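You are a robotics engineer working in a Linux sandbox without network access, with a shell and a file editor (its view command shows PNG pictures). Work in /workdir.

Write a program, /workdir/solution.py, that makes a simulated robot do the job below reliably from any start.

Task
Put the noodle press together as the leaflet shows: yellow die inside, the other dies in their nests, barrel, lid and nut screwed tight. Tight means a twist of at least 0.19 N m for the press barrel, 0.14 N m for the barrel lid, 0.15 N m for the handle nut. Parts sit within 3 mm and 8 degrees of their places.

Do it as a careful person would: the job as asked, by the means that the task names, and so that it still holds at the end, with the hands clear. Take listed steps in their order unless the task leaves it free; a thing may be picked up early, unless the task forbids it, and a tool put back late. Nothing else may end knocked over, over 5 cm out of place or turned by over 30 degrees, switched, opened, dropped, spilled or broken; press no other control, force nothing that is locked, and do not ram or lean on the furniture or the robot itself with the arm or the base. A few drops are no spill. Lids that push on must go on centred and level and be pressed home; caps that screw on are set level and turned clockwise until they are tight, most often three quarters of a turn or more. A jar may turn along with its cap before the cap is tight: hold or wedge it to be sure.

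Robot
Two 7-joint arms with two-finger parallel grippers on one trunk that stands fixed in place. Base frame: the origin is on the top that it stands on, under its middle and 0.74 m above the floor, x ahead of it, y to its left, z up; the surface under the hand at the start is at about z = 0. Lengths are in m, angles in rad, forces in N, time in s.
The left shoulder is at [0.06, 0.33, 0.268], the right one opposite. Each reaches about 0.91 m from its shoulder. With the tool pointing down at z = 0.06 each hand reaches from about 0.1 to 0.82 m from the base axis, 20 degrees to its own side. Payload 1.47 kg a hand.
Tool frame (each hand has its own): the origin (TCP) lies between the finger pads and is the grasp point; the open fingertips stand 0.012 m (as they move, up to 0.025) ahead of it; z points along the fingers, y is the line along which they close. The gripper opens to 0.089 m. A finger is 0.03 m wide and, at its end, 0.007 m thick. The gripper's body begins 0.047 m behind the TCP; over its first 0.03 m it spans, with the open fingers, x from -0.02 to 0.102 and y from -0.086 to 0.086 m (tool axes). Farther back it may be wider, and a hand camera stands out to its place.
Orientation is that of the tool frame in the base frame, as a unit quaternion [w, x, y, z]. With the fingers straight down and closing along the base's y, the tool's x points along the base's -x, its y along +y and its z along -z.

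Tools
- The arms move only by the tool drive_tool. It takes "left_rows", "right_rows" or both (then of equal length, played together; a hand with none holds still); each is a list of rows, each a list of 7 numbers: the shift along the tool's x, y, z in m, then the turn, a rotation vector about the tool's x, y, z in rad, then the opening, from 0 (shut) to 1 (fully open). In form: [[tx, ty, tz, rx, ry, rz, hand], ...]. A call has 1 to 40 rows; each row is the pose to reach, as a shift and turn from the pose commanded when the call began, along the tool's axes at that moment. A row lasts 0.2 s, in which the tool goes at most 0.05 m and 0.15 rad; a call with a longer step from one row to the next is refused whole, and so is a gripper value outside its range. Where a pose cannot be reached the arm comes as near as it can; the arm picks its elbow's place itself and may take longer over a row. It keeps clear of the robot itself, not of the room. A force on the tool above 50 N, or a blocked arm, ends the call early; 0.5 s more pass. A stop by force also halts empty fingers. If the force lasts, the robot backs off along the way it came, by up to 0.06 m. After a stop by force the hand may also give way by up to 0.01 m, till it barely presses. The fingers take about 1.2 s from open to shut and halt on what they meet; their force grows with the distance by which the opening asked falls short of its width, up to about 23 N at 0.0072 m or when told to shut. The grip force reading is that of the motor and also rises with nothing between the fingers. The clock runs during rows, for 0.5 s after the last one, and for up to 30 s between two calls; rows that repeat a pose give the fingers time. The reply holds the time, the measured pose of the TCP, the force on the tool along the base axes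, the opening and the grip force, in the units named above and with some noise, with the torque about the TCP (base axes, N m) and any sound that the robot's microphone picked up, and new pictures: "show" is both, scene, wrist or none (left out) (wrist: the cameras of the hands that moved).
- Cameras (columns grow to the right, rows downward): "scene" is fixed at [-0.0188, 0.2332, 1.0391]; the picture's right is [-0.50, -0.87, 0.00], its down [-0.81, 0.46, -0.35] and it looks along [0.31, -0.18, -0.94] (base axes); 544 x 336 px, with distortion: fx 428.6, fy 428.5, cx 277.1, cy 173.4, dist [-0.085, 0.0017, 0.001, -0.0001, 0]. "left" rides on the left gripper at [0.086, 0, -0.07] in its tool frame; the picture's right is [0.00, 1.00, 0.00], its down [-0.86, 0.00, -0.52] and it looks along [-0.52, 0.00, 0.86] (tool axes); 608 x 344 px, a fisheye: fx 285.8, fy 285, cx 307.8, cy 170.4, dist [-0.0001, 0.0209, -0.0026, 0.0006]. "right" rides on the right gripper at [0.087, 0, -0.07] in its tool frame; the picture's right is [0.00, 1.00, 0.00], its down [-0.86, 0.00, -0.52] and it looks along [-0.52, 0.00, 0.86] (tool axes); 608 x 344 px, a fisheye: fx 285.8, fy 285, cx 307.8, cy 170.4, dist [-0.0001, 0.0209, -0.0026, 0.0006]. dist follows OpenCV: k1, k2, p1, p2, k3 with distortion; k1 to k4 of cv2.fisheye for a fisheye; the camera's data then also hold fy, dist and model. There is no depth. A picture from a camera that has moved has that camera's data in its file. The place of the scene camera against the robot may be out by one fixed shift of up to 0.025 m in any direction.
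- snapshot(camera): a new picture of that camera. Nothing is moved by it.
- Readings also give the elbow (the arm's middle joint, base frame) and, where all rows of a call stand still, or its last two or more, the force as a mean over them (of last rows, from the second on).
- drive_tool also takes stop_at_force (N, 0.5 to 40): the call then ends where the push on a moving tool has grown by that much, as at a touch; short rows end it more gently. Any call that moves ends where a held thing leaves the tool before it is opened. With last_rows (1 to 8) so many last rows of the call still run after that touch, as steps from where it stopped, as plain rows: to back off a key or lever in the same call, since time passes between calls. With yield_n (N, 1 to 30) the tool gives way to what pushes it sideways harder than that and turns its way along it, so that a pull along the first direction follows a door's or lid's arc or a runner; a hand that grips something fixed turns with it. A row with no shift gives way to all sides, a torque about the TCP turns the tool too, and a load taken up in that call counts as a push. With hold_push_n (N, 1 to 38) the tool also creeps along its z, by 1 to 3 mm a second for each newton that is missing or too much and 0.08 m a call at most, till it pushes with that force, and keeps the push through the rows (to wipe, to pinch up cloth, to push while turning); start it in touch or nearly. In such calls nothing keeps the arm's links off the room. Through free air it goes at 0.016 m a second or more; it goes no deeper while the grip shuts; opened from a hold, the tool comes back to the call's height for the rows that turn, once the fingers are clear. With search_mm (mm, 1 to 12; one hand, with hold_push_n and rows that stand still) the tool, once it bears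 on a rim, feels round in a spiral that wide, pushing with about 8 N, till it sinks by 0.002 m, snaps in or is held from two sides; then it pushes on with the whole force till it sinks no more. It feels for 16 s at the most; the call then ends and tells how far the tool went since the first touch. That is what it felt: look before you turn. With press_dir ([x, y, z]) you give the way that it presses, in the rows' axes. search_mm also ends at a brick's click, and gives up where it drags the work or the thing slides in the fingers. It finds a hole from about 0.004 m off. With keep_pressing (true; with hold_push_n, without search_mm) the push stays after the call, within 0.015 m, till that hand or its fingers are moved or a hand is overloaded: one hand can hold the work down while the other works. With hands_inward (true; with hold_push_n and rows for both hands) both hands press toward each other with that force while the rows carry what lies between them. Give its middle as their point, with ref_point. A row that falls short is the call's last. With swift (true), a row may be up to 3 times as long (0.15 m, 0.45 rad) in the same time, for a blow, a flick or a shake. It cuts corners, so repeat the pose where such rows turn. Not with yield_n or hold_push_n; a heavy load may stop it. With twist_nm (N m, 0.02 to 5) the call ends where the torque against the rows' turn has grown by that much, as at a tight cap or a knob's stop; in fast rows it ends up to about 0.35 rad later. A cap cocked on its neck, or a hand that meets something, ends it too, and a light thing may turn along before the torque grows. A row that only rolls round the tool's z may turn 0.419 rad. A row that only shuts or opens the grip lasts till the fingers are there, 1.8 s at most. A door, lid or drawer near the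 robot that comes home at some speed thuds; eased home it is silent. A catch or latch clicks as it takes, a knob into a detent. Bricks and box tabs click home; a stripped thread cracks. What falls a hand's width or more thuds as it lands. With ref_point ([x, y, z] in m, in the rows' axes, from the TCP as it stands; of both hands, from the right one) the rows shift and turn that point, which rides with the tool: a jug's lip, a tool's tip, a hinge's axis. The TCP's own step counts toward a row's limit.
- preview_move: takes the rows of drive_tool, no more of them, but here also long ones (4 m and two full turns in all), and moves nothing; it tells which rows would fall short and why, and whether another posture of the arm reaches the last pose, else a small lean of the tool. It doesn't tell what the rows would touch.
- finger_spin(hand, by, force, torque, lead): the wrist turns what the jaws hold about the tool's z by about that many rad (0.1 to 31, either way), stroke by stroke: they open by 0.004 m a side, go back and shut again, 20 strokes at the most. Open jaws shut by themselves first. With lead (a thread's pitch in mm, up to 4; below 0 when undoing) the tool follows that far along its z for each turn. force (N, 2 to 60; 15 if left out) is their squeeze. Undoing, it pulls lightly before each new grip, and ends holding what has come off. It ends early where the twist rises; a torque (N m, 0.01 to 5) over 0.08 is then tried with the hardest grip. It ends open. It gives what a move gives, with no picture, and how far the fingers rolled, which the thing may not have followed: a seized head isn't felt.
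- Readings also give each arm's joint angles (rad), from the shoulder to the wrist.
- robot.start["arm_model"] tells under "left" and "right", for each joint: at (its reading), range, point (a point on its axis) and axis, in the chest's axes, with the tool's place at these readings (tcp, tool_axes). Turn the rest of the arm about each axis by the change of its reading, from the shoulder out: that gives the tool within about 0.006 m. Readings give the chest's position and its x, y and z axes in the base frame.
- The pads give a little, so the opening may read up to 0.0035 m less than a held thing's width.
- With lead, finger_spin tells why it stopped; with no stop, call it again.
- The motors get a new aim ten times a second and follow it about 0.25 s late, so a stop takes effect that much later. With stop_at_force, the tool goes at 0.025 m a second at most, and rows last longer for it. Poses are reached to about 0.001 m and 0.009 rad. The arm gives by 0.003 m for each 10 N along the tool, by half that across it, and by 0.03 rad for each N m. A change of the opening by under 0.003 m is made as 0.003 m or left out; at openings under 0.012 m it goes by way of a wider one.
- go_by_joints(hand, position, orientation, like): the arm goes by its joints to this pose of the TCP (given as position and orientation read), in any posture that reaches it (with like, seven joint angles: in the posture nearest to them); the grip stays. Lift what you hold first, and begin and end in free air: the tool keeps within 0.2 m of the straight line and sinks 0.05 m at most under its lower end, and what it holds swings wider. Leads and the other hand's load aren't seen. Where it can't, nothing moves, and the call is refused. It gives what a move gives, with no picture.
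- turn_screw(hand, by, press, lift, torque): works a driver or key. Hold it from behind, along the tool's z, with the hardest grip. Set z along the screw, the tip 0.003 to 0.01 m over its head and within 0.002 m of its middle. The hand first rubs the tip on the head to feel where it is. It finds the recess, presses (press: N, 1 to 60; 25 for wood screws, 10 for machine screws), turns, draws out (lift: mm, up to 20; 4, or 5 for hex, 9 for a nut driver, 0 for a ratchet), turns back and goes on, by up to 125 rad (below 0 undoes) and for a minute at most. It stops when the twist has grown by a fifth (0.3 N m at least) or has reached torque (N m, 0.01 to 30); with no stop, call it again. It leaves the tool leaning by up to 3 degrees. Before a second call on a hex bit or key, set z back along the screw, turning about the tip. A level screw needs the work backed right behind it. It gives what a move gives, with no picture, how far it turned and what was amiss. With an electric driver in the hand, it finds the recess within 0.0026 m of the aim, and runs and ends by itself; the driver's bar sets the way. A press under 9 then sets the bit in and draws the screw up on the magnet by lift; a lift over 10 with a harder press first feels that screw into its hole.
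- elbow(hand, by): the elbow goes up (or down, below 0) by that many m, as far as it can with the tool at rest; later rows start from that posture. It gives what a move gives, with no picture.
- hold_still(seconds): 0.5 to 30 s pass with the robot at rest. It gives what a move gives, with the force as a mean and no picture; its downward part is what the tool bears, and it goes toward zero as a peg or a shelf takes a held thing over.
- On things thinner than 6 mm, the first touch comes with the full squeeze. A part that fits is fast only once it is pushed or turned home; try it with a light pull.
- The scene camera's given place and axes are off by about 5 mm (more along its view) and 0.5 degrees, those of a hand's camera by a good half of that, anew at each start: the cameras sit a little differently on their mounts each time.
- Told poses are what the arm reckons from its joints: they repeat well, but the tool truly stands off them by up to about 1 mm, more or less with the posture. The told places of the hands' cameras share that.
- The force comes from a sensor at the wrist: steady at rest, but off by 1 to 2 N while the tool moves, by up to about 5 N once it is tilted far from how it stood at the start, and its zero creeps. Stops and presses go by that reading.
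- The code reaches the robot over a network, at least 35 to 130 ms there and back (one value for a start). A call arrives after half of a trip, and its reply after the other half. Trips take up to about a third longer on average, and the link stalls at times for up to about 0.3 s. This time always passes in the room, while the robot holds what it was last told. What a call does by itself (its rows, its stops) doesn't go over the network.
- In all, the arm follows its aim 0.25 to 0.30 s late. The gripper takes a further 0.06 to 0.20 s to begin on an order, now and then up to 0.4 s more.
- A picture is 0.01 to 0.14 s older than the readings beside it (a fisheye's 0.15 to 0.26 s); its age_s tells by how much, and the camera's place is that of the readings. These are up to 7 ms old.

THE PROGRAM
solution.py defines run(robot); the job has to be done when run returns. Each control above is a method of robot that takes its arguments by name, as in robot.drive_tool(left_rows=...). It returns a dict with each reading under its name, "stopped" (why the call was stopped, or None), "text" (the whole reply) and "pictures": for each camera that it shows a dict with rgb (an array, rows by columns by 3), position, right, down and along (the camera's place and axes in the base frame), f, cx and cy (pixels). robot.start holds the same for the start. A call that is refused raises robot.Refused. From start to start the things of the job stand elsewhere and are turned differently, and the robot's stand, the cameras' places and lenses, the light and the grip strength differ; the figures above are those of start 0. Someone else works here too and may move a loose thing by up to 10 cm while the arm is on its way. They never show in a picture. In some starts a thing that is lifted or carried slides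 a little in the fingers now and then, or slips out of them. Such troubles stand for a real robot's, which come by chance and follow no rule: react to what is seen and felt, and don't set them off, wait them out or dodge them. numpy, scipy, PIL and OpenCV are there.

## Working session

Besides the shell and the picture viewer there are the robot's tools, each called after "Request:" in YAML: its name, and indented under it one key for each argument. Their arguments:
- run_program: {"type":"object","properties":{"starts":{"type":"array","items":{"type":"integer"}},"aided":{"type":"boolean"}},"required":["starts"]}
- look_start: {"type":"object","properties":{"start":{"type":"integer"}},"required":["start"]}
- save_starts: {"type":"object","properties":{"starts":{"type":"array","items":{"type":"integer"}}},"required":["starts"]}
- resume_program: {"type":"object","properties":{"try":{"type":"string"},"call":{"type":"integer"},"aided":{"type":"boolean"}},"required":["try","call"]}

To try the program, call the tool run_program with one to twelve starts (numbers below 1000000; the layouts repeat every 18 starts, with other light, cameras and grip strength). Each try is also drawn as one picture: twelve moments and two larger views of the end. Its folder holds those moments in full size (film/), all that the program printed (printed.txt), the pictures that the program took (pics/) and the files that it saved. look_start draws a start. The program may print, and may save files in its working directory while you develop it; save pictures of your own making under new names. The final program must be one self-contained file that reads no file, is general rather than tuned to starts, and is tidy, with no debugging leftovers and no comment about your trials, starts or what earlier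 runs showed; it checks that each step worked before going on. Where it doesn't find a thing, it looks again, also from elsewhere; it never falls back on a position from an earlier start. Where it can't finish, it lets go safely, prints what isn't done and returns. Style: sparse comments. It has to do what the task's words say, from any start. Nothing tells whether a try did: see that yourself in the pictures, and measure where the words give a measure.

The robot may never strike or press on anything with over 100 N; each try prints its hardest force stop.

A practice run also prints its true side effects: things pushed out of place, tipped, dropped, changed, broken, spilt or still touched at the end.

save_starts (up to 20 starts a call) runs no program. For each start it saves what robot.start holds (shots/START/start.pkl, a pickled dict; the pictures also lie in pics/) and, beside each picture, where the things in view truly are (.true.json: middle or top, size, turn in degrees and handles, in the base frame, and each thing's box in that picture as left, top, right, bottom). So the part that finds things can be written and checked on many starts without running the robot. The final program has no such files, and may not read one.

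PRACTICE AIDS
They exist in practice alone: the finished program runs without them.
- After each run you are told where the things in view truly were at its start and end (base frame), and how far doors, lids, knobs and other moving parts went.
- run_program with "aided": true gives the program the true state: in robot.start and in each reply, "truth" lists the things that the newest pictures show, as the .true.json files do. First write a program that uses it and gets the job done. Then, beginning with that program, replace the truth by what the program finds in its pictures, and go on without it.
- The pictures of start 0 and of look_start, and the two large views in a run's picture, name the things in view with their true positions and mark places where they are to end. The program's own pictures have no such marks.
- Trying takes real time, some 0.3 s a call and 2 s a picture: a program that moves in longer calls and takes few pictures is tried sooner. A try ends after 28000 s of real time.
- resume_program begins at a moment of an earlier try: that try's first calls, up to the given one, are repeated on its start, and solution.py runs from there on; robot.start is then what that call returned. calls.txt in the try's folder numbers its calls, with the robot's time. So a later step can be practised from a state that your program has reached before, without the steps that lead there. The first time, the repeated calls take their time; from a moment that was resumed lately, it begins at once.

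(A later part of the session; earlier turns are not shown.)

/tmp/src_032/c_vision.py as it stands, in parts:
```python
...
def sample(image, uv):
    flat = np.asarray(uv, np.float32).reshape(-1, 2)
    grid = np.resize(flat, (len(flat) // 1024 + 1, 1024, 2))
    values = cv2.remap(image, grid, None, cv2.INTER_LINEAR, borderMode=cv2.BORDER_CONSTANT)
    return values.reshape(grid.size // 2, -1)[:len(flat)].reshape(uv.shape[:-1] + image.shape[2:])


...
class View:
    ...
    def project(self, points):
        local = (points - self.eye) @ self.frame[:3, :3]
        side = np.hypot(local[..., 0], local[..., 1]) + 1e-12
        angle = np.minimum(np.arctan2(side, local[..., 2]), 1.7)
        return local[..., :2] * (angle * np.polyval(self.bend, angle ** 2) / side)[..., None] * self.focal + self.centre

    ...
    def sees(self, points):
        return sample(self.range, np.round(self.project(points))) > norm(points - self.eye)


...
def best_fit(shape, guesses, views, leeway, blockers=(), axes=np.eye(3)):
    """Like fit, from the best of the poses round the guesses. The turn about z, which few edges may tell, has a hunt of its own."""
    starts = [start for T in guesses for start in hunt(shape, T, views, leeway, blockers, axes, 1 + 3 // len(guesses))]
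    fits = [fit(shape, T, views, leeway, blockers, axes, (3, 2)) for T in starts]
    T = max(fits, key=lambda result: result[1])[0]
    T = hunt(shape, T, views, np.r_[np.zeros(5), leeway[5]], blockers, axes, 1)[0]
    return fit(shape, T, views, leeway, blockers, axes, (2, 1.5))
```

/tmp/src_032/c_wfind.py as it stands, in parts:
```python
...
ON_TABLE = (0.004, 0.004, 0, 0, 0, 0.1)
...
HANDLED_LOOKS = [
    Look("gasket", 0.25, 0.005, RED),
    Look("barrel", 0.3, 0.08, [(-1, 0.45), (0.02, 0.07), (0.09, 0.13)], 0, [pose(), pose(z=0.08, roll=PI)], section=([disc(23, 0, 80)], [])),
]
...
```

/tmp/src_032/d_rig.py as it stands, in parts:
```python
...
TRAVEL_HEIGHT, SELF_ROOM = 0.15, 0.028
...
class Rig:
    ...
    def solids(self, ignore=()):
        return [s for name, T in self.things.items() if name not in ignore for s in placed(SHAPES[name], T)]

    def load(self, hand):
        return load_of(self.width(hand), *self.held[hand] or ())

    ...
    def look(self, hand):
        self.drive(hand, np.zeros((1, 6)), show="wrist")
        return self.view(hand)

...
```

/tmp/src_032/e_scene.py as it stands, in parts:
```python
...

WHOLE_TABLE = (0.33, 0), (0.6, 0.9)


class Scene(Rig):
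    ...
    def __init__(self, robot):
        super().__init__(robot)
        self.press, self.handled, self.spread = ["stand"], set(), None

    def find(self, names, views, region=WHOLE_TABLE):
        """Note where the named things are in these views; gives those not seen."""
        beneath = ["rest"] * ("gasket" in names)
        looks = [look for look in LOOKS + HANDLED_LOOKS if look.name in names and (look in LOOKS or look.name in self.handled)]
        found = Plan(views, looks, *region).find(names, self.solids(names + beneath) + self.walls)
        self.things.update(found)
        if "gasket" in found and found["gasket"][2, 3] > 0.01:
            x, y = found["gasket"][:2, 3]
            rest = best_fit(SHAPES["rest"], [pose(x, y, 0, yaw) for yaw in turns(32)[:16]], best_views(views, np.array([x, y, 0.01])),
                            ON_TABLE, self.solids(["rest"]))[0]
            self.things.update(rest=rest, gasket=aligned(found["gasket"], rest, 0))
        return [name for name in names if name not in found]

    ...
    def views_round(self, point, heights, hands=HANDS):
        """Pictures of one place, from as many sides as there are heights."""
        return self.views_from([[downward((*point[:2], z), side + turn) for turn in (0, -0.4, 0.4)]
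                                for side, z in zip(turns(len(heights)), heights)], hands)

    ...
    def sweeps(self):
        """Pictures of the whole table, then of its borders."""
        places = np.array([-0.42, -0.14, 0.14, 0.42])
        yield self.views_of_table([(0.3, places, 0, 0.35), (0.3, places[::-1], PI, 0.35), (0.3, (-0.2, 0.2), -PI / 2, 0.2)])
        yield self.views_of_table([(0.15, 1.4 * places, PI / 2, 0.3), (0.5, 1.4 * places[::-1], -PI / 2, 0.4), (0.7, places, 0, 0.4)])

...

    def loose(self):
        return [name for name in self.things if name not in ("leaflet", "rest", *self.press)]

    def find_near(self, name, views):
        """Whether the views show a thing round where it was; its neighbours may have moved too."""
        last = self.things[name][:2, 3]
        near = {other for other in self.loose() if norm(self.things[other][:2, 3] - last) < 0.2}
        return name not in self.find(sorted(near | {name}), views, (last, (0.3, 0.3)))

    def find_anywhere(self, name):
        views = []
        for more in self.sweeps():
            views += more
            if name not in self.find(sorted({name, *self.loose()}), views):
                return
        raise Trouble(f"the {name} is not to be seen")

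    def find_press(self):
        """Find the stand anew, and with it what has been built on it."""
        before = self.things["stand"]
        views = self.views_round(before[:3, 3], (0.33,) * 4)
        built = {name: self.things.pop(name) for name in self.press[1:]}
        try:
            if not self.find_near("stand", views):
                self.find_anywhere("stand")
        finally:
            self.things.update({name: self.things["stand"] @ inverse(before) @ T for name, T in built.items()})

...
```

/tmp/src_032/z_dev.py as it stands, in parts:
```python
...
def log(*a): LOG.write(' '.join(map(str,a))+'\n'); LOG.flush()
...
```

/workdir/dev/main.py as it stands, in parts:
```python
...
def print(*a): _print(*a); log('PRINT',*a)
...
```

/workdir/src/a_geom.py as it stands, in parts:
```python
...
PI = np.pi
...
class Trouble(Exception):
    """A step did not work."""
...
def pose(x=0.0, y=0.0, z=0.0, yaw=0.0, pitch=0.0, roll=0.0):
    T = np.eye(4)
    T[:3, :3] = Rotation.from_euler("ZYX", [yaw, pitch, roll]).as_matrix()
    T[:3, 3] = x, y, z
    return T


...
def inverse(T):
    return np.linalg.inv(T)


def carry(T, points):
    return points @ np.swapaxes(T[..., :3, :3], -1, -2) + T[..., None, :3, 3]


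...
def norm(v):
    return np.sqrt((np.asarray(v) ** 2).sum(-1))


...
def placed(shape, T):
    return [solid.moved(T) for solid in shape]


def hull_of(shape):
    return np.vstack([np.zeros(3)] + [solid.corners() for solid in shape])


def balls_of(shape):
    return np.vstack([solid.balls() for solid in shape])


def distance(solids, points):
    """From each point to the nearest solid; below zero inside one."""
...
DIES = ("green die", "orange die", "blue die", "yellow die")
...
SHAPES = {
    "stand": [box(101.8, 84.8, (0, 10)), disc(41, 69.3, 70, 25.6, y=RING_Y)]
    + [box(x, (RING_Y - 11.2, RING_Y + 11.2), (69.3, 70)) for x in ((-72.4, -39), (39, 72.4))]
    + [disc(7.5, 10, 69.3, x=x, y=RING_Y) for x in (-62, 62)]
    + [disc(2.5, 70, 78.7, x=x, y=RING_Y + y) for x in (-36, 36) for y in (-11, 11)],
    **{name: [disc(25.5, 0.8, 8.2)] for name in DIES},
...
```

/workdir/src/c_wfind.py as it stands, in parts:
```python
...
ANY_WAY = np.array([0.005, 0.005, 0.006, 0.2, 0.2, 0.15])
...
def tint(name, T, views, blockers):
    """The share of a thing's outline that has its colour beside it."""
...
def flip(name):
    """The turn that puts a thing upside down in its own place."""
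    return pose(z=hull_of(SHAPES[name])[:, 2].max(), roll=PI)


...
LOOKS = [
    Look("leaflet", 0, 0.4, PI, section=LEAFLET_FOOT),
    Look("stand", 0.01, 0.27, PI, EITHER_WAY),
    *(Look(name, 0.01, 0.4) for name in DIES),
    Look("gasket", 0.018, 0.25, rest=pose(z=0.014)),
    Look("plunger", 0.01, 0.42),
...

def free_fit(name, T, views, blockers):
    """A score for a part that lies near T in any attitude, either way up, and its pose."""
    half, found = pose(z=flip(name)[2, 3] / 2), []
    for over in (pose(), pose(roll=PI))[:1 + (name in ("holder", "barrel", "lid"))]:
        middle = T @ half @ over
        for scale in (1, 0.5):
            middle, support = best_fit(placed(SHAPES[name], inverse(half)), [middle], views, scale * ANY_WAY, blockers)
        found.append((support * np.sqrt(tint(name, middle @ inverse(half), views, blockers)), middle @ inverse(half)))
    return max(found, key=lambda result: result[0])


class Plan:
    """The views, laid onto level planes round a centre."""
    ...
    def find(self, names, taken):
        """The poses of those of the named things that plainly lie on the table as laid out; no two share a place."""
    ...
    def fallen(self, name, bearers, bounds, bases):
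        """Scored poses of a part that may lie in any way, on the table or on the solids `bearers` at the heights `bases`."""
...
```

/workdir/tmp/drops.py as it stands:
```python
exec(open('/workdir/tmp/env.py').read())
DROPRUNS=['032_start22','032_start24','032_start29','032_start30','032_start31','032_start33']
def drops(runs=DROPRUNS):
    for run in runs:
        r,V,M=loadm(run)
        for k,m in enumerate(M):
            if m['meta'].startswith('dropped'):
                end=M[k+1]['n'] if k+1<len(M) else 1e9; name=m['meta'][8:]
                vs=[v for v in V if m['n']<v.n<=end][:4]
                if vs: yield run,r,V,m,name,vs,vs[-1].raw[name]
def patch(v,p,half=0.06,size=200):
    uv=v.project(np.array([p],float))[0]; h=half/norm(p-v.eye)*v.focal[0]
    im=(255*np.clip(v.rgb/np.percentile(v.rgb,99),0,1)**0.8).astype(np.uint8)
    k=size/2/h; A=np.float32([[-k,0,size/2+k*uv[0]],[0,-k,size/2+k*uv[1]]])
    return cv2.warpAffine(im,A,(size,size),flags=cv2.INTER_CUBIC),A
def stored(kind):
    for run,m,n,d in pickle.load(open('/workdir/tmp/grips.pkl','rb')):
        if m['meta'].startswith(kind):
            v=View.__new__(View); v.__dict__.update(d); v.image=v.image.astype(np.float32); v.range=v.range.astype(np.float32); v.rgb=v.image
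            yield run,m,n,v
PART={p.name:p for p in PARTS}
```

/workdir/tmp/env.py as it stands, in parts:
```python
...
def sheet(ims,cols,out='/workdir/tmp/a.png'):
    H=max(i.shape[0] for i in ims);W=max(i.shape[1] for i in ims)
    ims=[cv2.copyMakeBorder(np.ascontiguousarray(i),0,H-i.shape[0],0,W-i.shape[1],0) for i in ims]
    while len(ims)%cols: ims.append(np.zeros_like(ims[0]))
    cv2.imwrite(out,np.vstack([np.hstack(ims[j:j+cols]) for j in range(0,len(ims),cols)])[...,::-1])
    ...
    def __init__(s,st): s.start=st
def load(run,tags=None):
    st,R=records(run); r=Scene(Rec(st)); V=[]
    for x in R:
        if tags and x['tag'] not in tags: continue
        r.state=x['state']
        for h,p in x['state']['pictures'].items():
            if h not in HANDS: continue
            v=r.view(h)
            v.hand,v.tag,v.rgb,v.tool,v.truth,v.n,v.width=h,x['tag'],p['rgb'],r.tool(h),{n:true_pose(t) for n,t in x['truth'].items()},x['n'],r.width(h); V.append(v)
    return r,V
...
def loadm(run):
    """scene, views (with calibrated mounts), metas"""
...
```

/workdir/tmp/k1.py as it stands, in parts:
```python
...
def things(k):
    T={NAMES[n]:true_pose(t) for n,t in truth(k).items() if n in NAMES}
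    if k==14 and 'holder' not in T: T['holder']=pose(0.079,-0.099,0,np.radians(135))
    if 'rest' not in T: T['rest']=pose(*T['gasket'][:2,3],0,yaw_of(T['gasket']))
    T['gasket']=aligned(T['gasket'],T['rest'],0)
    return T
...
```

```bash
cd /workdir && cat tmp/f2.py tmp/f11.py tmp/f8.py tmp/f7.py; cat tmp/k1.py; ls runs; diff /tmp/src_032/c_wfind.py src/c_wfind.py | head -5; cat /tmp/src_032/c_wfind.py
```

```text
exec(open('/workdir/tmp/env.py').read())
import sys
for run in sys.argv[1:]:
    r,V,M=loadm(run); S=[v for v in V if v.tag=='survey']; T=S[-1].truth
    st=M[0]['things']; walls=placed(BEHIND_LEAFLET,st['leaflet']); taken=placed(SHAPES['stand'],st['stand'])+placed(SHAPES['leaflet'],st['leaflet'])+walls
    out=[]
    for look in LOOKS[2:]:
        G=T[look.name]; mid=G[:3,3]+(0.04*G[:3,2] if look.name=='barrel' else 0)
        P=Plan(S,[look],mid[:2],(0.13,0.13)); pr=[(t,c) for t,c in P.proposals(look,taken,4) if norm((t[:3,3]-mid)[:2])<0.02]
        if not pr: out.append(f'{look.name[:4]} ----'); continue
        t,c=pr[0]; bv=best_views(S,t[:3,3]+(0,0,look.height))
        t,s=best_fit(look.shape,[t@v for v in look.variants],bv,ON_TABLE,taken)
        out.append(f'{look.name[:4]} {s:.2f},{c:.2f}={s*np.sqrt(c)/look.usual:.2f}')
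    print(run[4:],' '.join(out),flush=True)
exec(open('/workdir/tmp/drops.py').read())
only=sys.argv[1:]; ims=[]
for run,r,V,m,name,vs,t in drops():
    if only and not any(o in (run[-2:],name.split()[0],run[-2:]+name.split()[0]) for o in only): continue
    if run[-2:]=='30' and name=='handle': continue
    r.things=dict(m['things']); last=r.things.pop(name)[:3,3]; taken=r.solids()+placed(BEHIND_LEAFLET,r.things['leaflet'])
    top=max([0.07]+[r.things[n][2,3]+PART[n].length for n in m['press'][1:]])
    t0=time.process_time(); F=Plan(vs,last[:2],(0.3,0.3)).fallen(name,r.solids(['leaflet']),placed(SHAPES['leaflet']+BEHIND_LEAFLET,r.things['leaflet']),sorted({0,0.015,0.07,round(top,3)})); p=PART[name]; c=np.array(t['centre'])
    right=[(s,T) for s,T in F if norm(p.middle(T)-c)<0.012]; wrong=[s for s,T in F if norm(p.middle(T)-c)>0.03]
    if F and (norm(p.middle(F[0][1])-c)>0.005 or max(wrong+[0])>0.3 or F[0][0]<0.3):
        s,T=F[0]; print(run[-2:],f'{name[:6]:7} s={s:.2f} err={((p.middle(T)-c)*1000).round().astype(int).tolist()} tilt {np.degrees(tilt_of(T)):.0f}/{t["tilt"]} z={c[2]}',f'right {right[0][0]:.2f}' if right and right[0][0]!=s else '',f'wrong {max(wrong+[0]):.2f} d={norm((c-last)[:2]):.2f} {time.process_time()-t0:.0f}s',flush=True)
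        W=[x for x in F if norm(p.middle(x[1])-c)>0.005]
        for v in best_views(vs,p.middle(W[0][1]),2) if W else []: ims.append(cv2.resize(np.ascontiguousarray(draw(v,[placed(p.shape,W[0][1])],k=3,blockers=taken)),(200,180)))
    elif not F: print(run,name,'none')
if ims: sheet(ims,6,f'/workdir/tmp/a{only[0]}.png')
exec(open('/workdir/tmp/drops.py').read()); exec(open('tmp/new_tones.py').read())
job=Job(Kin(0)); pos={}; neg={}
for run,m,n,v in stored('check'):
    k=[p.name for p in PARTS].index(n)
    for p,store in ((PARTS[k],pos),)+(((PARTS[k+1],neg),) if k<11 else ()):
        job.things={a:b.copy() for a,b in m['things'].items()}; job.press=list(m['press'])
        if store is neg:
            if n not in job.press: job.press.append(n)
            h=p.stop if p.lead else p.home
        else: h=job.things[n][2,3]
        if 'handle' in job.things and n in('handle','nut'): job.handle_turn=wrap(yaw_of(job.things['handle'])-yaw_of(job.things['stand']),PI)
        if store is neg and p.name in DIES[:3]+('holder',): continue
        if store is pos and p.lead:
            z=v.raw[n]['foot_top_z'][0]; h=p.home if z<(p.home+p.stop)/2 else p.stop
        ok=job.sight_press([v],p,placed(p.shape,job.target(p,h))); tg=job.target(p,h); bl=job.solids([p.name])
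        T,s=best_fit(p.shape,[tg],[v],(0.0015,0.0015,0,0,0,0.04),bl); t=tint(p.name,T,[v],bl)
        if store is pos:
            tr=v.raw[n]
            if tr['tilt']>2 or abs(tr['foot_top_z'][0]-h)>0.004 or norm((tr['centre']-tg[:3,3])[:2])>0.004: print('not in place',run,n,(tr['centre']-tg[:3,3]).round(4),tr['tilt'],round(s,2),round(t,2)); continue
        store.setdefault(p.name,[]).append((s,t,s*np.sqrt(t),norm((T-tg)[:2,3])*1000))
for p in PARTS:
    a=np.array(pos[p.name]); b=np.array(neg.get(p.name,[(0,0,0,0)]))
    print(f'{p.name[:7]:8}',len(a),'pos min',a[:,:3].min(0).round(2),'med',np.median(a[:,:3],0).round(2),'off',a[:,3].max().round(1),'neg max',b[:,:3].max(0).round(2),'med',np.median(b[:,:3],0).round(2))
exec(open('/workdir/tmp/drops.py').read())
out={}
for run,m,n,v in stored('grip'):
    p=PART[n]; g=m['held'][v.hand][1]; T0=v.tool@g; c=np.array(v.raw[n]['centre']); R=v.tool[:3,:3]
    e=lambda T:((p.middle(T)-c)@R)[[0,2]]*1000
    row=[e(T0)]
    for lee in ((0.0015,0.0003,0.0002,0.002,0.003,0.04),(0.001,0.0003,0.002,0.002,0.003,0.04),(0.004,0.0003,0.004,0.003,0.05,0.04)):
        T,s=best_fit(p.shape,[T0],[v],lee,axes=R); row.append(np.r_[e(T),s])
    out.setdefault(n,[]).append(np.concatenate(row))
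for n,a in out.items():
    a=np.array(a); print(f'{n[:7]:8}',len(a),'x mean',a[:,[0,2,5,8]].mean(0).round(1),'rms',np.sqrt((a[:,[0,2,5,8]]**2).mean(0)).round(1),'max',np.abs(a[:,[0,2,5,8]]).max(0).round(1),'z mean',a[:,[1,6,9]].mean(0).round(1),'s min',a[:,[4,7,10]].min(0).round(2))
exec(open('/workdir/tmp/env.py').read())
from layouts import truth
import traceback
def things(k):
    T={NAMES[n]:true_pose(t) for n,t in truth(k).items() if n in NAMES}
    if k==14 and 'holder' not in T: T['holder']=pose(0.079,-0.099,0,np.radians(135))
    if 'rest' not in T: T['rest']=pose(*T['gasket'][:2,3],0,yaw_of(T['gasket']))
    T['gasket']=aligned(T['gasket'],T['rest'],0)
    return T
class KJob(Job):
    def look(s,h): return None
    def sight(s,h,p): return s.things[p.name]
    def sight_press(s,*a): return True
    def sight_grip(s,h,p,v): return s.tool(h)@s.held[h][1]
    def check(s,h,p,z):
        s.things[p.name]=s.target(p,z)
        if p.name not in s.press: s.press.append(p.name)
        return s.target(p,z)
    def survey(s,names):
        s.things=things(s.k); s.walls=placed(BEHIND_LEAFLET,s.things['leaflet']); s.choose_parks()
        s.spread=Delaunay([T[:2,3] for T in s.things.values()]+[a.base for a in s.arms.values()])
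        for h in HANDS: s.robot.put(h,s.parks[h][0]); s.state=s.robot.s; s.aim[h]=s.tool(h)
    def jaws(s,h,w):
        s.robot.floor[h]=s.grabbing if w<s.grabbing else 0
        return super().jaws(h,w)
    grabbing=0
    def pick(s,p,spot,grip):
        s.grabbing=p.width; s.out.append(f"{p.name.split()[0]}:{spot.hand[0]}{spot.cost:.1f}"+(f"/{np.degrees(np.arccos(-spot.goal[2,2])):.0f}" if spot.goal[2,2]>-0.99 else ''))
        super().pick(p,spot,grip)
    def put_down(s,p,spot): s.out.append(f'>{spot.cost:.1f}{spot.goal[:2,3].round(2)}'); super().put_down(p,spot)
    def holds(s,h):
        s.grabbing=0.024
        r=super().holds(h); s.out.append(f'hold {r[0].hand[0]}{r[0].cost:.1f}+{r[1].cost:.1f} {np.degrees(h[r[0].index]-yaw_of(s.things["stand"])):.0f}'); return r
    def insert(s,h,p):
        s.out.append('@%.1f'%min([x.cost for x in s.seats(p,h,s.held[h][1])]+[99])); super().insert(h,p)
    def route(s,h,g):
        t=time.process_time()
        try: return super().route(h,g)
        finally:
            if time.process_time()-t>3: s.out.append('[route %.0fs]'%(time.process_time()-t))
    def mount(s,p):
        try: super().mount(p)
        except Trouble as e:
            s.out.append(f'!!{p.name}: {e}!!'); s.things[p.name]=s.target(p,p.home); s.held=dict.fromkeys(HANDS); s.press.append(p.name)
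class K2(Kin):
    def __init__(s,k): super().__init__(k); s.floor=dict.fromkeys(HANDS,0)
    def drive_tool(s,**kw):
        r=super().drive_tool(**kw); h='left' if 'left_rows' in kw else 'right'; r[h+'_grip_width']=max(r[h+'_grip_width'],s.floor[h]); r['stopped']=None; return r
    def go_by_joints(s,**kw): r=super().go_by_joints(**kw); r['stopped']=None; return r
    def finger_spin(s,**kw): s.s=dict(s.s,stopped='twist'); return s.s
if __name__=='__main__':
  for k in map(int,sys.argv[1:]):
    j=KJob(K2(k)); j.k=k; j.out=[]; t=time.process_time()
    try: j.work(); [attempted(j.park,h) for h in 2*HANDS]
    except Trouble as e: j.out.append('FAIL '+str(e))
    except Exception: traceback.print_exc()
    print(k,f'{time.process_time()-t:.0f}s n={j.robot.n}',' '.join(j.out),flush=True)
002_start3
003_start3
004_start3
005_start13
006_start13
007_start13
008_start13
009_start13
010_start13
011_start13
012_start13
013_start13
014_start13
015_start13
016_start13
017_start3
018_start3
019_start3
020_start10
020_start18
020_start2
020_start21
021_start13
022_start37
022_start40
022_start41
022_start42
022_start43
022_start45
022_start50
022_start52
022_start53
023_start0
023_start10
023_start12
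023_start14
023_start16
023_start2
023_start27
023_start4
023_start6
023_start9
024_start13
025_start13
026_start1
026_start11
026_start13
027_start1
027_start11
027_start13
028_start1
028_start11
028_start12
028_start13
029_start0
029_start2
029_start3
029_start4
029_start5
029_start6
029_start7
029_start8
030_start0
030_start2
030_start3
030_start4
030_start5
030_start6
031_start1
031_start14
031_start15
031_start17
031_start3
031_start9
032_start22
032_start24
032_start29
032_start30
032_start31
032_start33
3c3
< # ---------------------------------------------------------------- finding things on the table
---
> # ---------------------------------------------------------------- finding things
6a7,49


# ---------------------------------------------------------------- finding things on the table

CELL = 0.0025
ON_TABLE = (0.004, 0.004, 0, 0, 0, 0.1)


class Look:
    """How a thing that lies at `rest` shows from above. Its section at `height` repeats after a turn of `period`;
    `variants` are poses that only its whole outline tells apart. A tone is the log of brightness, red / green and
    green / blue against the table's, each with its spread; `usual` is the score of a plain sighting."""

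    def __init__(self, name, usual, height, tone, period=0.0, variants=(np.eye(4),), rest=np.eye(4), section=None):
        self.name, self.usual, self.height, self.tone, self.variants, self.rest = name, usual, height, tone, variants, rest
        self.shape = placed(SHAPES[name], rest)
        inside, outside = section or (self.shape, [])
        reach = norm(balls_of(inside + outside)[:, :2]).max() + 0.012 if period else 0.03
        self.yaws = -np.arange(0, period, 0.002 / reach + 0.025) if period else [0.0]
        count = 3 * int(reach / CELL) + 16
        steps = np.arange(-count, count + 1) * CELL / 3
        points = np.dstack(np.meshgrid(steps, steps, height - 0.004)).reshape(-1, 3)
        mask, around = (np.float32(hidden(solids, points, np.array([0, 0, 50.0]))).reshape(len(steps), -1)
                        for solids in (inside, outside))
        if not outside:
            around = cv2.dilate(mask, cv2.getStructuringElement(cv2.MORPH_ELLIPSE, (25, 25))) - mask
        self.masks = np.dstack([mask, around])

    def templates(self, yaw):
        size = len(self.masks)
        turned = cv2.warpAffine(self.masks, cv2.getRotationMatrix2D((size // 2,) * 2, -np.degrees(yaw), 1), (size, size))
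        inside, around = cv2.resize(turned, (size // 3,) * 2, interpolation=cv2.INTER_AREA).transpose(2, 0, 1)
        edges = edge_field(np.dstack([inside] * 3), 0.5)
        return inside / inside.sum() - around / around.sum(), edges / norm(edges).sum()


GREY, DARK = [(-0.15, 0.08), (-0.24, 0.1)], [(-0.95, 0.45), (-0.14, 0.1), (-0.22, 0.15)]
RED, TABLE = [(-0.55, 0.6), (0.46, 0.18), (-0.03, 0.15)], [(0, 0.6), (0, 0.07), (0, 0.1)]
LEAFLET_FOOT = [box(210, (-95, -65), (0, 1))], [box(210, (-110, -95), (0, 1))] + [box(x, (-100, -65), (0, 1)) for x in ((-300, -215), (215, 300))]
LOOKS = [
    Look("leaflet", 0.4, 0, [(0.3, 0.5), (-0.12, 0.1), (-0.2, 0.1)], PI, section=LEAFLET_FOOT),
    Look("stand", 0.27, 0.01, [(-0.6, 0.6), (0.62, 0.25), (-0.18, 0.15)], PI, [pose(), pose(yaw=PI)]),
    Look("green die", 0.4, 0.01, [(-0.3, 0.6), (-0.64, 0.25), (0.2, 0.25)]),
    Look("orange die", 0.4, 0.01, [(-0.2, 0.6), (0.39, 0.13), (0.33, 0.25)]),
    Look("blue die", 0.4, 0.01, [(-0.2, 0.6), (-0.55, 0.2), (-0.68, 0.2)]),
    Look("yellow die", 0.4, 0.01, [(-0.1, 0.6), (0.05, 0.12), (0.8, 0.35)]),
    Look("gasket", 0.25, 0.018, RED, rest=pose(z=0.014)),
    Look("plunger", 0.45, 0.01, [(0.25, 0.4), *GREY]),
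    Look("buffer ring", 0.45, 0.01, DARK),
    Look("nut", 0.55, 0.018, DARK),
    Look("lid", 0.45, 0.018, [(0.1, 0.7), *GREY]),
    Look("holder", 0.28, 0.03, [(0, 0.7), (-0.11, 0.08), (-0.18, 0.1)], variants=[pose(yaw=a) for a in turns(16)[:8]]),
    Look("barrel", 0.33, 0.03, [(0.1, 0.7), *GREY], PI, [pose(), pose(yaw=PI)], pose(-0.04, 0, 0.0274, pitch=PI / 2)),
    Look("handle", 0.42, 0.018, [(-0.3, 0.4), (0.14, 0.07), (0.14, 0.1)], PI),
]
HANDLED_LOOKS = [
    Look("gasket", 0.25, 0.005, RED),
    Look("barrel", 0.3, 0.08, [(-1, 0.45), (0.02, 0.07), (0.09, 0.13)], 0, [pose(), pose(z=0.08, roll=PI)], section=([disc(23, 0, 80)], [])),
]


def sharpness(view, points):
    """How much of the picture a level patch at each point takes."""
    ray = view.eye - points
    return view.sees(points) * np.maximum(ray[..., 2], 0) / norm(ray) ** 3


def best_views(views, point, count=4):
    around = point + 0.02 * np.array([(1, 0, 0), (0, 1, 0), (-1, 0, 0), (0, -1, 0), (0, 0, 0)])
    merits = np.array([sharpness(view, around).mean() for view in views])
    return [views[k] for k in np.argsort(-merits)[:count] if merits[k] > 0.2 * merits.max()]


def printed(T, views):
    """Near 1 where the views agree on print in the plane of a leaflet at T."""
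    face = carry(T @ BOARD, np.dstack(np.meshgrid(np.arange(-0.2, 0.2, 0.004), np.arange(0.01, 0.29, 0.004), 0.0)))
    marks = []
    for view in views:
        grey = sample(view.image, view.project(face)).mean(2)
        mark = cv2.GaussianBlur(grey, (0, 0), 1.5) - cv2.GaussianBlur(grey, (0, 0), 5)
        marks.append(mark * cv2.erode(np.uint8(view.sees(face)), np.ones((9, 9))))
    return np.clip(np.mean(np.sum(marks, 0) ** 2 - np.sum(np.square(marks), 0)) / 0.03, 0, 1)


class Plan:
    """The views, laid onto level planes round a centre."""

    def __init__(self, views, looks, centre, half):
        self.views, self.looks, self.layers = views, looks, {}
        self.grid = np.dstack(np.meshgrid(*(np.arange(c - h, c + h, CELL) for c, h in zip(centre, half)), 0.0))

    def layer(self, height):
        """At this height: how well each place is seen, how like the table and each look it is, and its edges."""
        if height not in self.layers:
            tones = {"table": TABLE, **{look: look.tone for look in self.looks if look.height == height}}
            points, total, edges, likeness = self.grid + (0, 0, height), 0.1, 0, dict.fromkeys(tones, 0)
            for view in self.views:
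                merit = cv2.erode(np.float32(sharpness(view, points)), np.ones((3, 3)))
                image = sample(view.image, view.project(points))
                total += merit
                edges += merit[..., None] * edge_field(image, view.floor * np.sqrt(merit + 1) * CELL * view.focal[0])
                seen = np.log((image + 0.1) / 1.1) @ TO_TONE
                for key, tone in tones.items():
                    middle, spread = np.float32(tone).T
                    likeness[key] += merit * np.exp((seen - middle) ** 2 @ (-0.5 / spread ** 2))
            self.layers = {height: (1 - 0.1 / total, {key: like / total for key, like in likeness.items()}, edges / total[..., None])}
        return self.layers[height]

    def proposals(self, look, taken, count):
        """The likeliest poses on the table and off the solids `taken`, and how well the colour stands out at each."""
        seen, likenesses, edges = self.layer(look.height)
        likeness, window = likenesses[look], (len(look.masks) // 3 + 12,) * 2
        on_table = cv2.blur(likenesses["table"], window) > 0.33 * cv2.blur(seen, window)
        best = np.full((3,) + likeness.shape, -1.0, np.float32)
        for yaw in look.yaws:
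            patch, rim = look.templates(yaw)
            colour, *lines = (cv2.filter2D(image, -1, template, borderType=cv2.BORDER_CONSTANT) for image, template
                              in ((likeness, patch), (edges[..., 0], rim[..., 0]), (edges[..., 1], rim[..., 1])))
            merit = colour + sum(lines)
            better = merit > best[0]
            best[0][better], best[1][better], best[2][better] = merit[better], colour[better], yaw
        peaks = (best[0] == cv2.dilate(best[0], np.ones((13, 13)))) & (best[1] > 0.04) & (on_table | (look.name == "leaflet"))
        found = np.c_[best[:, peaks].T, self.grid[peaks]]
        found = found[distance(taken, found[:, 3:] + (0, 0, 0.005)) > 0.008]
        return [(pose(x, y, 0, yaw), colour) for _, colour, yaw, x, y, _ in found[np.argsort(-found[:, 0])[:count]]]

    def find(self, names, taken):
        """The poses of those of the named things that show well enough; no two share a place."""
        places, best = [], {}
        for look in sorted(self.looks, key=lambda look: look.height):
            for T, colour in self.proposals(look, taken, 4):
                views = best_views(self.views, T[:3, 3] + (0, 0, look.height))
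                if not views:
                    continue
                T, support = best_fit(look.shape, [T @ variant for variant in look.variants], views, ON_TABLE, taken)
                if look.name == "leaflet":
                    support *= printed(T, self.views)
                places.append(T[:3, 3])
                key = names.index(look.name), np.argmax(norm(places - T[:3, 3]) < 0.035)
                sighting = support * np.sqrt(colour) / look.usual, T @ look.rest
                best[key] = max(sighting, best.get(key, sighting), key=lambda s: s[0])
        scores = np.zeros((len(names), len(places)))
        for key, (score, _) in best.items():
            scores[key] = score * (score > 0.55)
        return {names[i]: best[i, j][1] for i, j in zip(*linear_sum_assignment(-scores)) if scores[i, j]}
```

```bash
cd /workdir && export OMP_NUM_THREADS=1 && cp -r src /tmp/src_mid && sed -i 's/^def load(run,tags=None)/def load(run,tags=None)/' tmp/env.py && cat > tmp/g1.py <<'EOF'
exec(open('/workdir/tmp/drops.py').read())
ims=[]; store=[]
for run in ['031_start1','031_start3','031_start9','031_start14','031_start15','031_start17','030_start0','030_start4','030_start5','030_start6']:
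    r,V,M=loadm(run); byn={v.n:v for v in V}; seen=set()
    for m in M:
        if m['meta'].startswith('sight'):
            n=m['meta'][6:]
            if n in DIES+('nut',) and n not in seen and m['n']+1 in byn:
                v=byn[m['n']+1]; T=m['things'][n]
                T,s=best_fit(SHAPES[n],[T],[v],ON_TABLE)
                if s<0.3: continue
                seen.add(n); R=PART[n].radius
                g=np.linspace(-1.2*R,1.2*R,100); P=carry(T,np.dstack(np.meshgrid(g,g,PART[n].length)))
                im=sample(v.image,v.project(P)); store.append((run,n,im,norm(v.eye-T[:3,3]),v.floor))
store.sort(key=lambda s:s[1])
pickle.dump(store,open('tmp/faces.pkl','wb'))
sheet([(255*np.clip(s[2]/np.percentile(s[2],98),0,1)**0.8).astype(np.uint8) for s in store],10)
print([(s[1][:3],round(s[3],2)) for s in store][::5],len(store))
EOF
python tmp/g1.py
```

```text
[('blu', np.float64(0.26)), ('blu', np.float64(0.26)), ('gre', np.float64(0.26)), ('gre', np.float64(0.26)), ('nut', np.float64(0.26)), ('nut', np.float64(0.26)), ('ora', np.float64(0.26)), ('ora', np.float64(0.27)), ('yel', np.float64(0.27)), ('yel', np.float64(0.27))] 49
```

View /workdir/tmp/a.png

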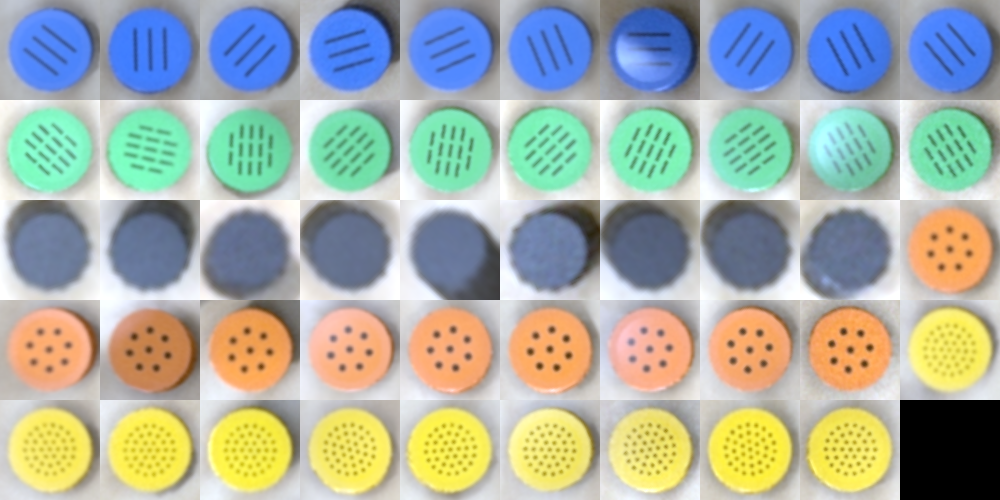

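```bash
cd /workdir && export OMP_NUM_THREADS=1 && cat > tmp/g2.py <<'EOF'
import pickle,numpy as np,cv2
S=pickle.load(open('/workdir/tmp/faces.pkl','rb')); out={}
for run,n,im,d,fl in S:
    R=12.6 if n=='nut' else 25.5
    g=np.linspace(-1.2*R,1.2*R,100); rr=np.hypot(*np.meshgrid(g,g))/R
    grey=np.log(im.mean(2)+0.05); k=int(8/(2.4*R/100))|1
    hat=cv2.morphologyEx(grey,cv2.MORPH_BLACKHAT,np.ones((k,k)))
    out.setdefault(n,[]).append((np.percentile(hat[rr<0.55],90),np.percentile(hat[(rr>0.72)&(rr<0.82)],90),hat[rr<0.55].std(),hat[(rr>0.72)&(rr<0.82)].std()))
for n,a in out.items():
    a=np.array(a); print(n,a.min(0).round(3),a.max(0).round(3))
EOF
python tmp/g2.py
```

```text
blue die [0.278 0.011 0.134 0.005] [0.45  0.048 0.173 0.031]
green die [0.211 0.018 0.087 0.007] [0.508 0.048 0.189 0.017]
nut [0.025 0.063 0.009 0.019] [0.078 0.131 0.024 0.037]
orange die [0.391 0.018 0.168 0.007] [0.706 0.068 0.31  0.021]
yellow die [0.161 0.012 0.061 0.005] [0.288 0.04  0.124 0.014]
```

```bash
cd /workdir && export OMP_NUM_THREADS=1 && python - <<'EOF'
import re
def sub(path, old, new, count=1):
    s=open(path).read(); assert s.count(old)>=1, (path, old[:60]); open(path,'w').write(s.replace(old,new,count))
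W='src/c_wfind.py'
s=open(W).read()
a=s.index('def free_fit('); b=s.index('class Plan:')
s=s[:a]+'''def right_way_up(name, T, views):
    """Whether holes show in the face where T has them: the top of a die, the foot of the nut."""
    if name not in (*DIES, "nut"):
        return True
    steps = np.arange(-0.6, 0.6, 0.0005 / SHAPES[name][0].radius) * SHAPES[name][0].radius
    votes = 0
    for (face, holed), view in itertools.product(((T, name == "nut"), (T @ flip(name), name != "nut")), views):
        points, ray = carry(face, np.dstack(np.meshgrid(steps, steps, 0.0))), face[:3, 3] - view.eye
        if ray @ face[:3, 2] > 0.3 * norm(ray) and view.sees(points).all():
            grey = np.log(sample(view.image, view.project(points)).mean(2) + 0.05)
            darkness = np.percentile(cv2.morphologyEx(grey, cv2.MORPH_BLACKHAT, np.ones((17, 17))), 92)
            votes += np.clip(darkness - 0.11, -0.05, 0.05) * (1 if holed else -1)
    return votes >= 0


def free_fit(name, T, views, blockers):
    """A score for a part that lies near T in any attitude, either way up, and its pose."""
    half, found = pose(z=flip(name)[2, 3] / 2), []
    for over in (pose(), pose(roll=PI))[:1 + (name in ("holder", "barrel", "lid"))]:
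        middle = T @ half @ over
        for scale in (1, 0.5):
            middle, support = best_fit(placed(SHAPES[name], inverse(half)), [middle], views, scale * ANY_WAY, blockers)
        seen = middle @ inverse(half)
        core = carry(seen, balls_of(SHAPES[name])[:, :3])
        apart = np.mean(np.minimum(distance(blockers, core), core[:, 2]) > -0.001)
        found.append((support * np.sqrt(tint(name, seen, views, blockers)) * apart ** 2, seen))
    return max(found, key=lambda result: result[0])


'''+s[b:]
open(W,'w').write(s)

E='src/e_scene.py'
s=open(E).read()
s=s.replace('''        """Note where the named things are in these views; gives those not seen."""
        beneath = ["rest"] * ("gasket" in names)
        looks = [look for look in LOOKS + HANDLED_LOOKS if look.name in names and (look in LOOKS or look.name in self.handled)]
        found = Plan(views, looks, *region).find(names, self.solids(names + beneath) + self.walls)
        self.things.update(found)
        if "gasket" in found and found["gasket"][2, 3] > 0.01:''','''        """Note where these views show the named things, lying as they were laid out; gives those not seen."""
        beneath = ["rest"] * ("gasket" in names)
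        found = Plan(views, *region).find(names, self.solids(names + beneath) + self.walls)
        self.things.update(found)
        if "gasket" in found:''')
a=s.index('    def loose(self):'); b=s.index('    def find_press(self):')
s=s[:a]+'''    def find_moved(self, name, views, region):
        """Whether the views show a thing as it was laid out; its neighbours may have moved too."""
        near = {other for other, T in self.things.items() if (np.abs(T[:2, 3] - region[0]) < np.subtract(region[1], 0.1)).all()}
        return name not in self.find(sorted(near - {"leaflet", "rest", *self.press, *self.handled} | {name}), views, region)

    def find_fallen(self, name, views, region):
        """Whether the views show a part in any attitude; the likeliest places get a close look."""
        bearers, bounds = self.solids([name, "leaflet"]), placed(SHAPES["leaflet"], self.things["leaflet"]) + self.walls
        top = max(carry(self.things[built], hull_of(SHAPES[built]))[:, 2].max() for built in self.press)
        best, visited = (FAINT_SIGHT, None), []
        for _, T in Plan(views, *region).fallen(name, bearers, bounds, (0, 0.015, 0.07, top)):
            hull = carry(T, hull_of(SHAPES[name]))
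            if best[0] > CLEAR_SIGHT or len(visited) > 2 or any(norm(hull.mean(0) - place) < 0.015 for place in visited):
                continue
            visited.append(hull.mean(0))
            close = self.views_round(hull.mean(0), (max(hull[:, 2].max() + 0.11, TRAVEL_HEIGHT),) * 4)
            if len(close) > 1:
                score, T = free_fit(name, T, close, bearers + bounds)
                score *= 0.7 ** sum(norm(T[:3, 3] - place) < 0.03 for place in self.misses)
                best = max(best, (score, T if right_way_up(name, T, close) else T @ flip(name)), key=lambda result: result[0])
        if best[1] is not None:
            self.things[name] = best[1]
        return best[1] is not None

    def find_again(self, name, finders, views=()):
        """Look for a thing in these views of where it was, and then everywhere."""
        if views and any(finder(name, views, (self.things[name][:2, 3], (0.3, 0.3))) for finder in finders):
            return
        views = list(views)
        for more in self.sweeps():
            views += more
            if any(finder(name, views, WHOLE_TABLE) for finder in finders):
                return
        raise Trouble(f"the {name} is not to be seen")

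'''+s[b:]
s=s.replace('''            if not self.find_near("stand", views):
                self.find_anywhere("stand")
''','''            self.find_again("stand", [self.find_moved], views)
''')
s=s.replace('''WHOLE_TABLE = (0.33, 0), (0.6, 0.9)
''','''WHOLE_TABLE = (0.33, 0), (0.6, 0.9)
FAINT_SIGHT, PLAIN_SIGHT, CLEAR_SIGHT = 0.18, 0.3, 0.4
''')
s=s.replace('''self.press, self.handled, self.spread = ["stand"], set(), None''','''self.press, self.handled, self.misses, self.spread = ["stand"], set(), [], None''')
open(E,'w').write(s)
EOF
grep -n "def Slipped\|Slipped" src/*.py
```

```text
src/d_rig.py:5:class Slipped(Trouble):
src/d_rig.py:153:                raise Slipped(f"the {name} slipped out")
```

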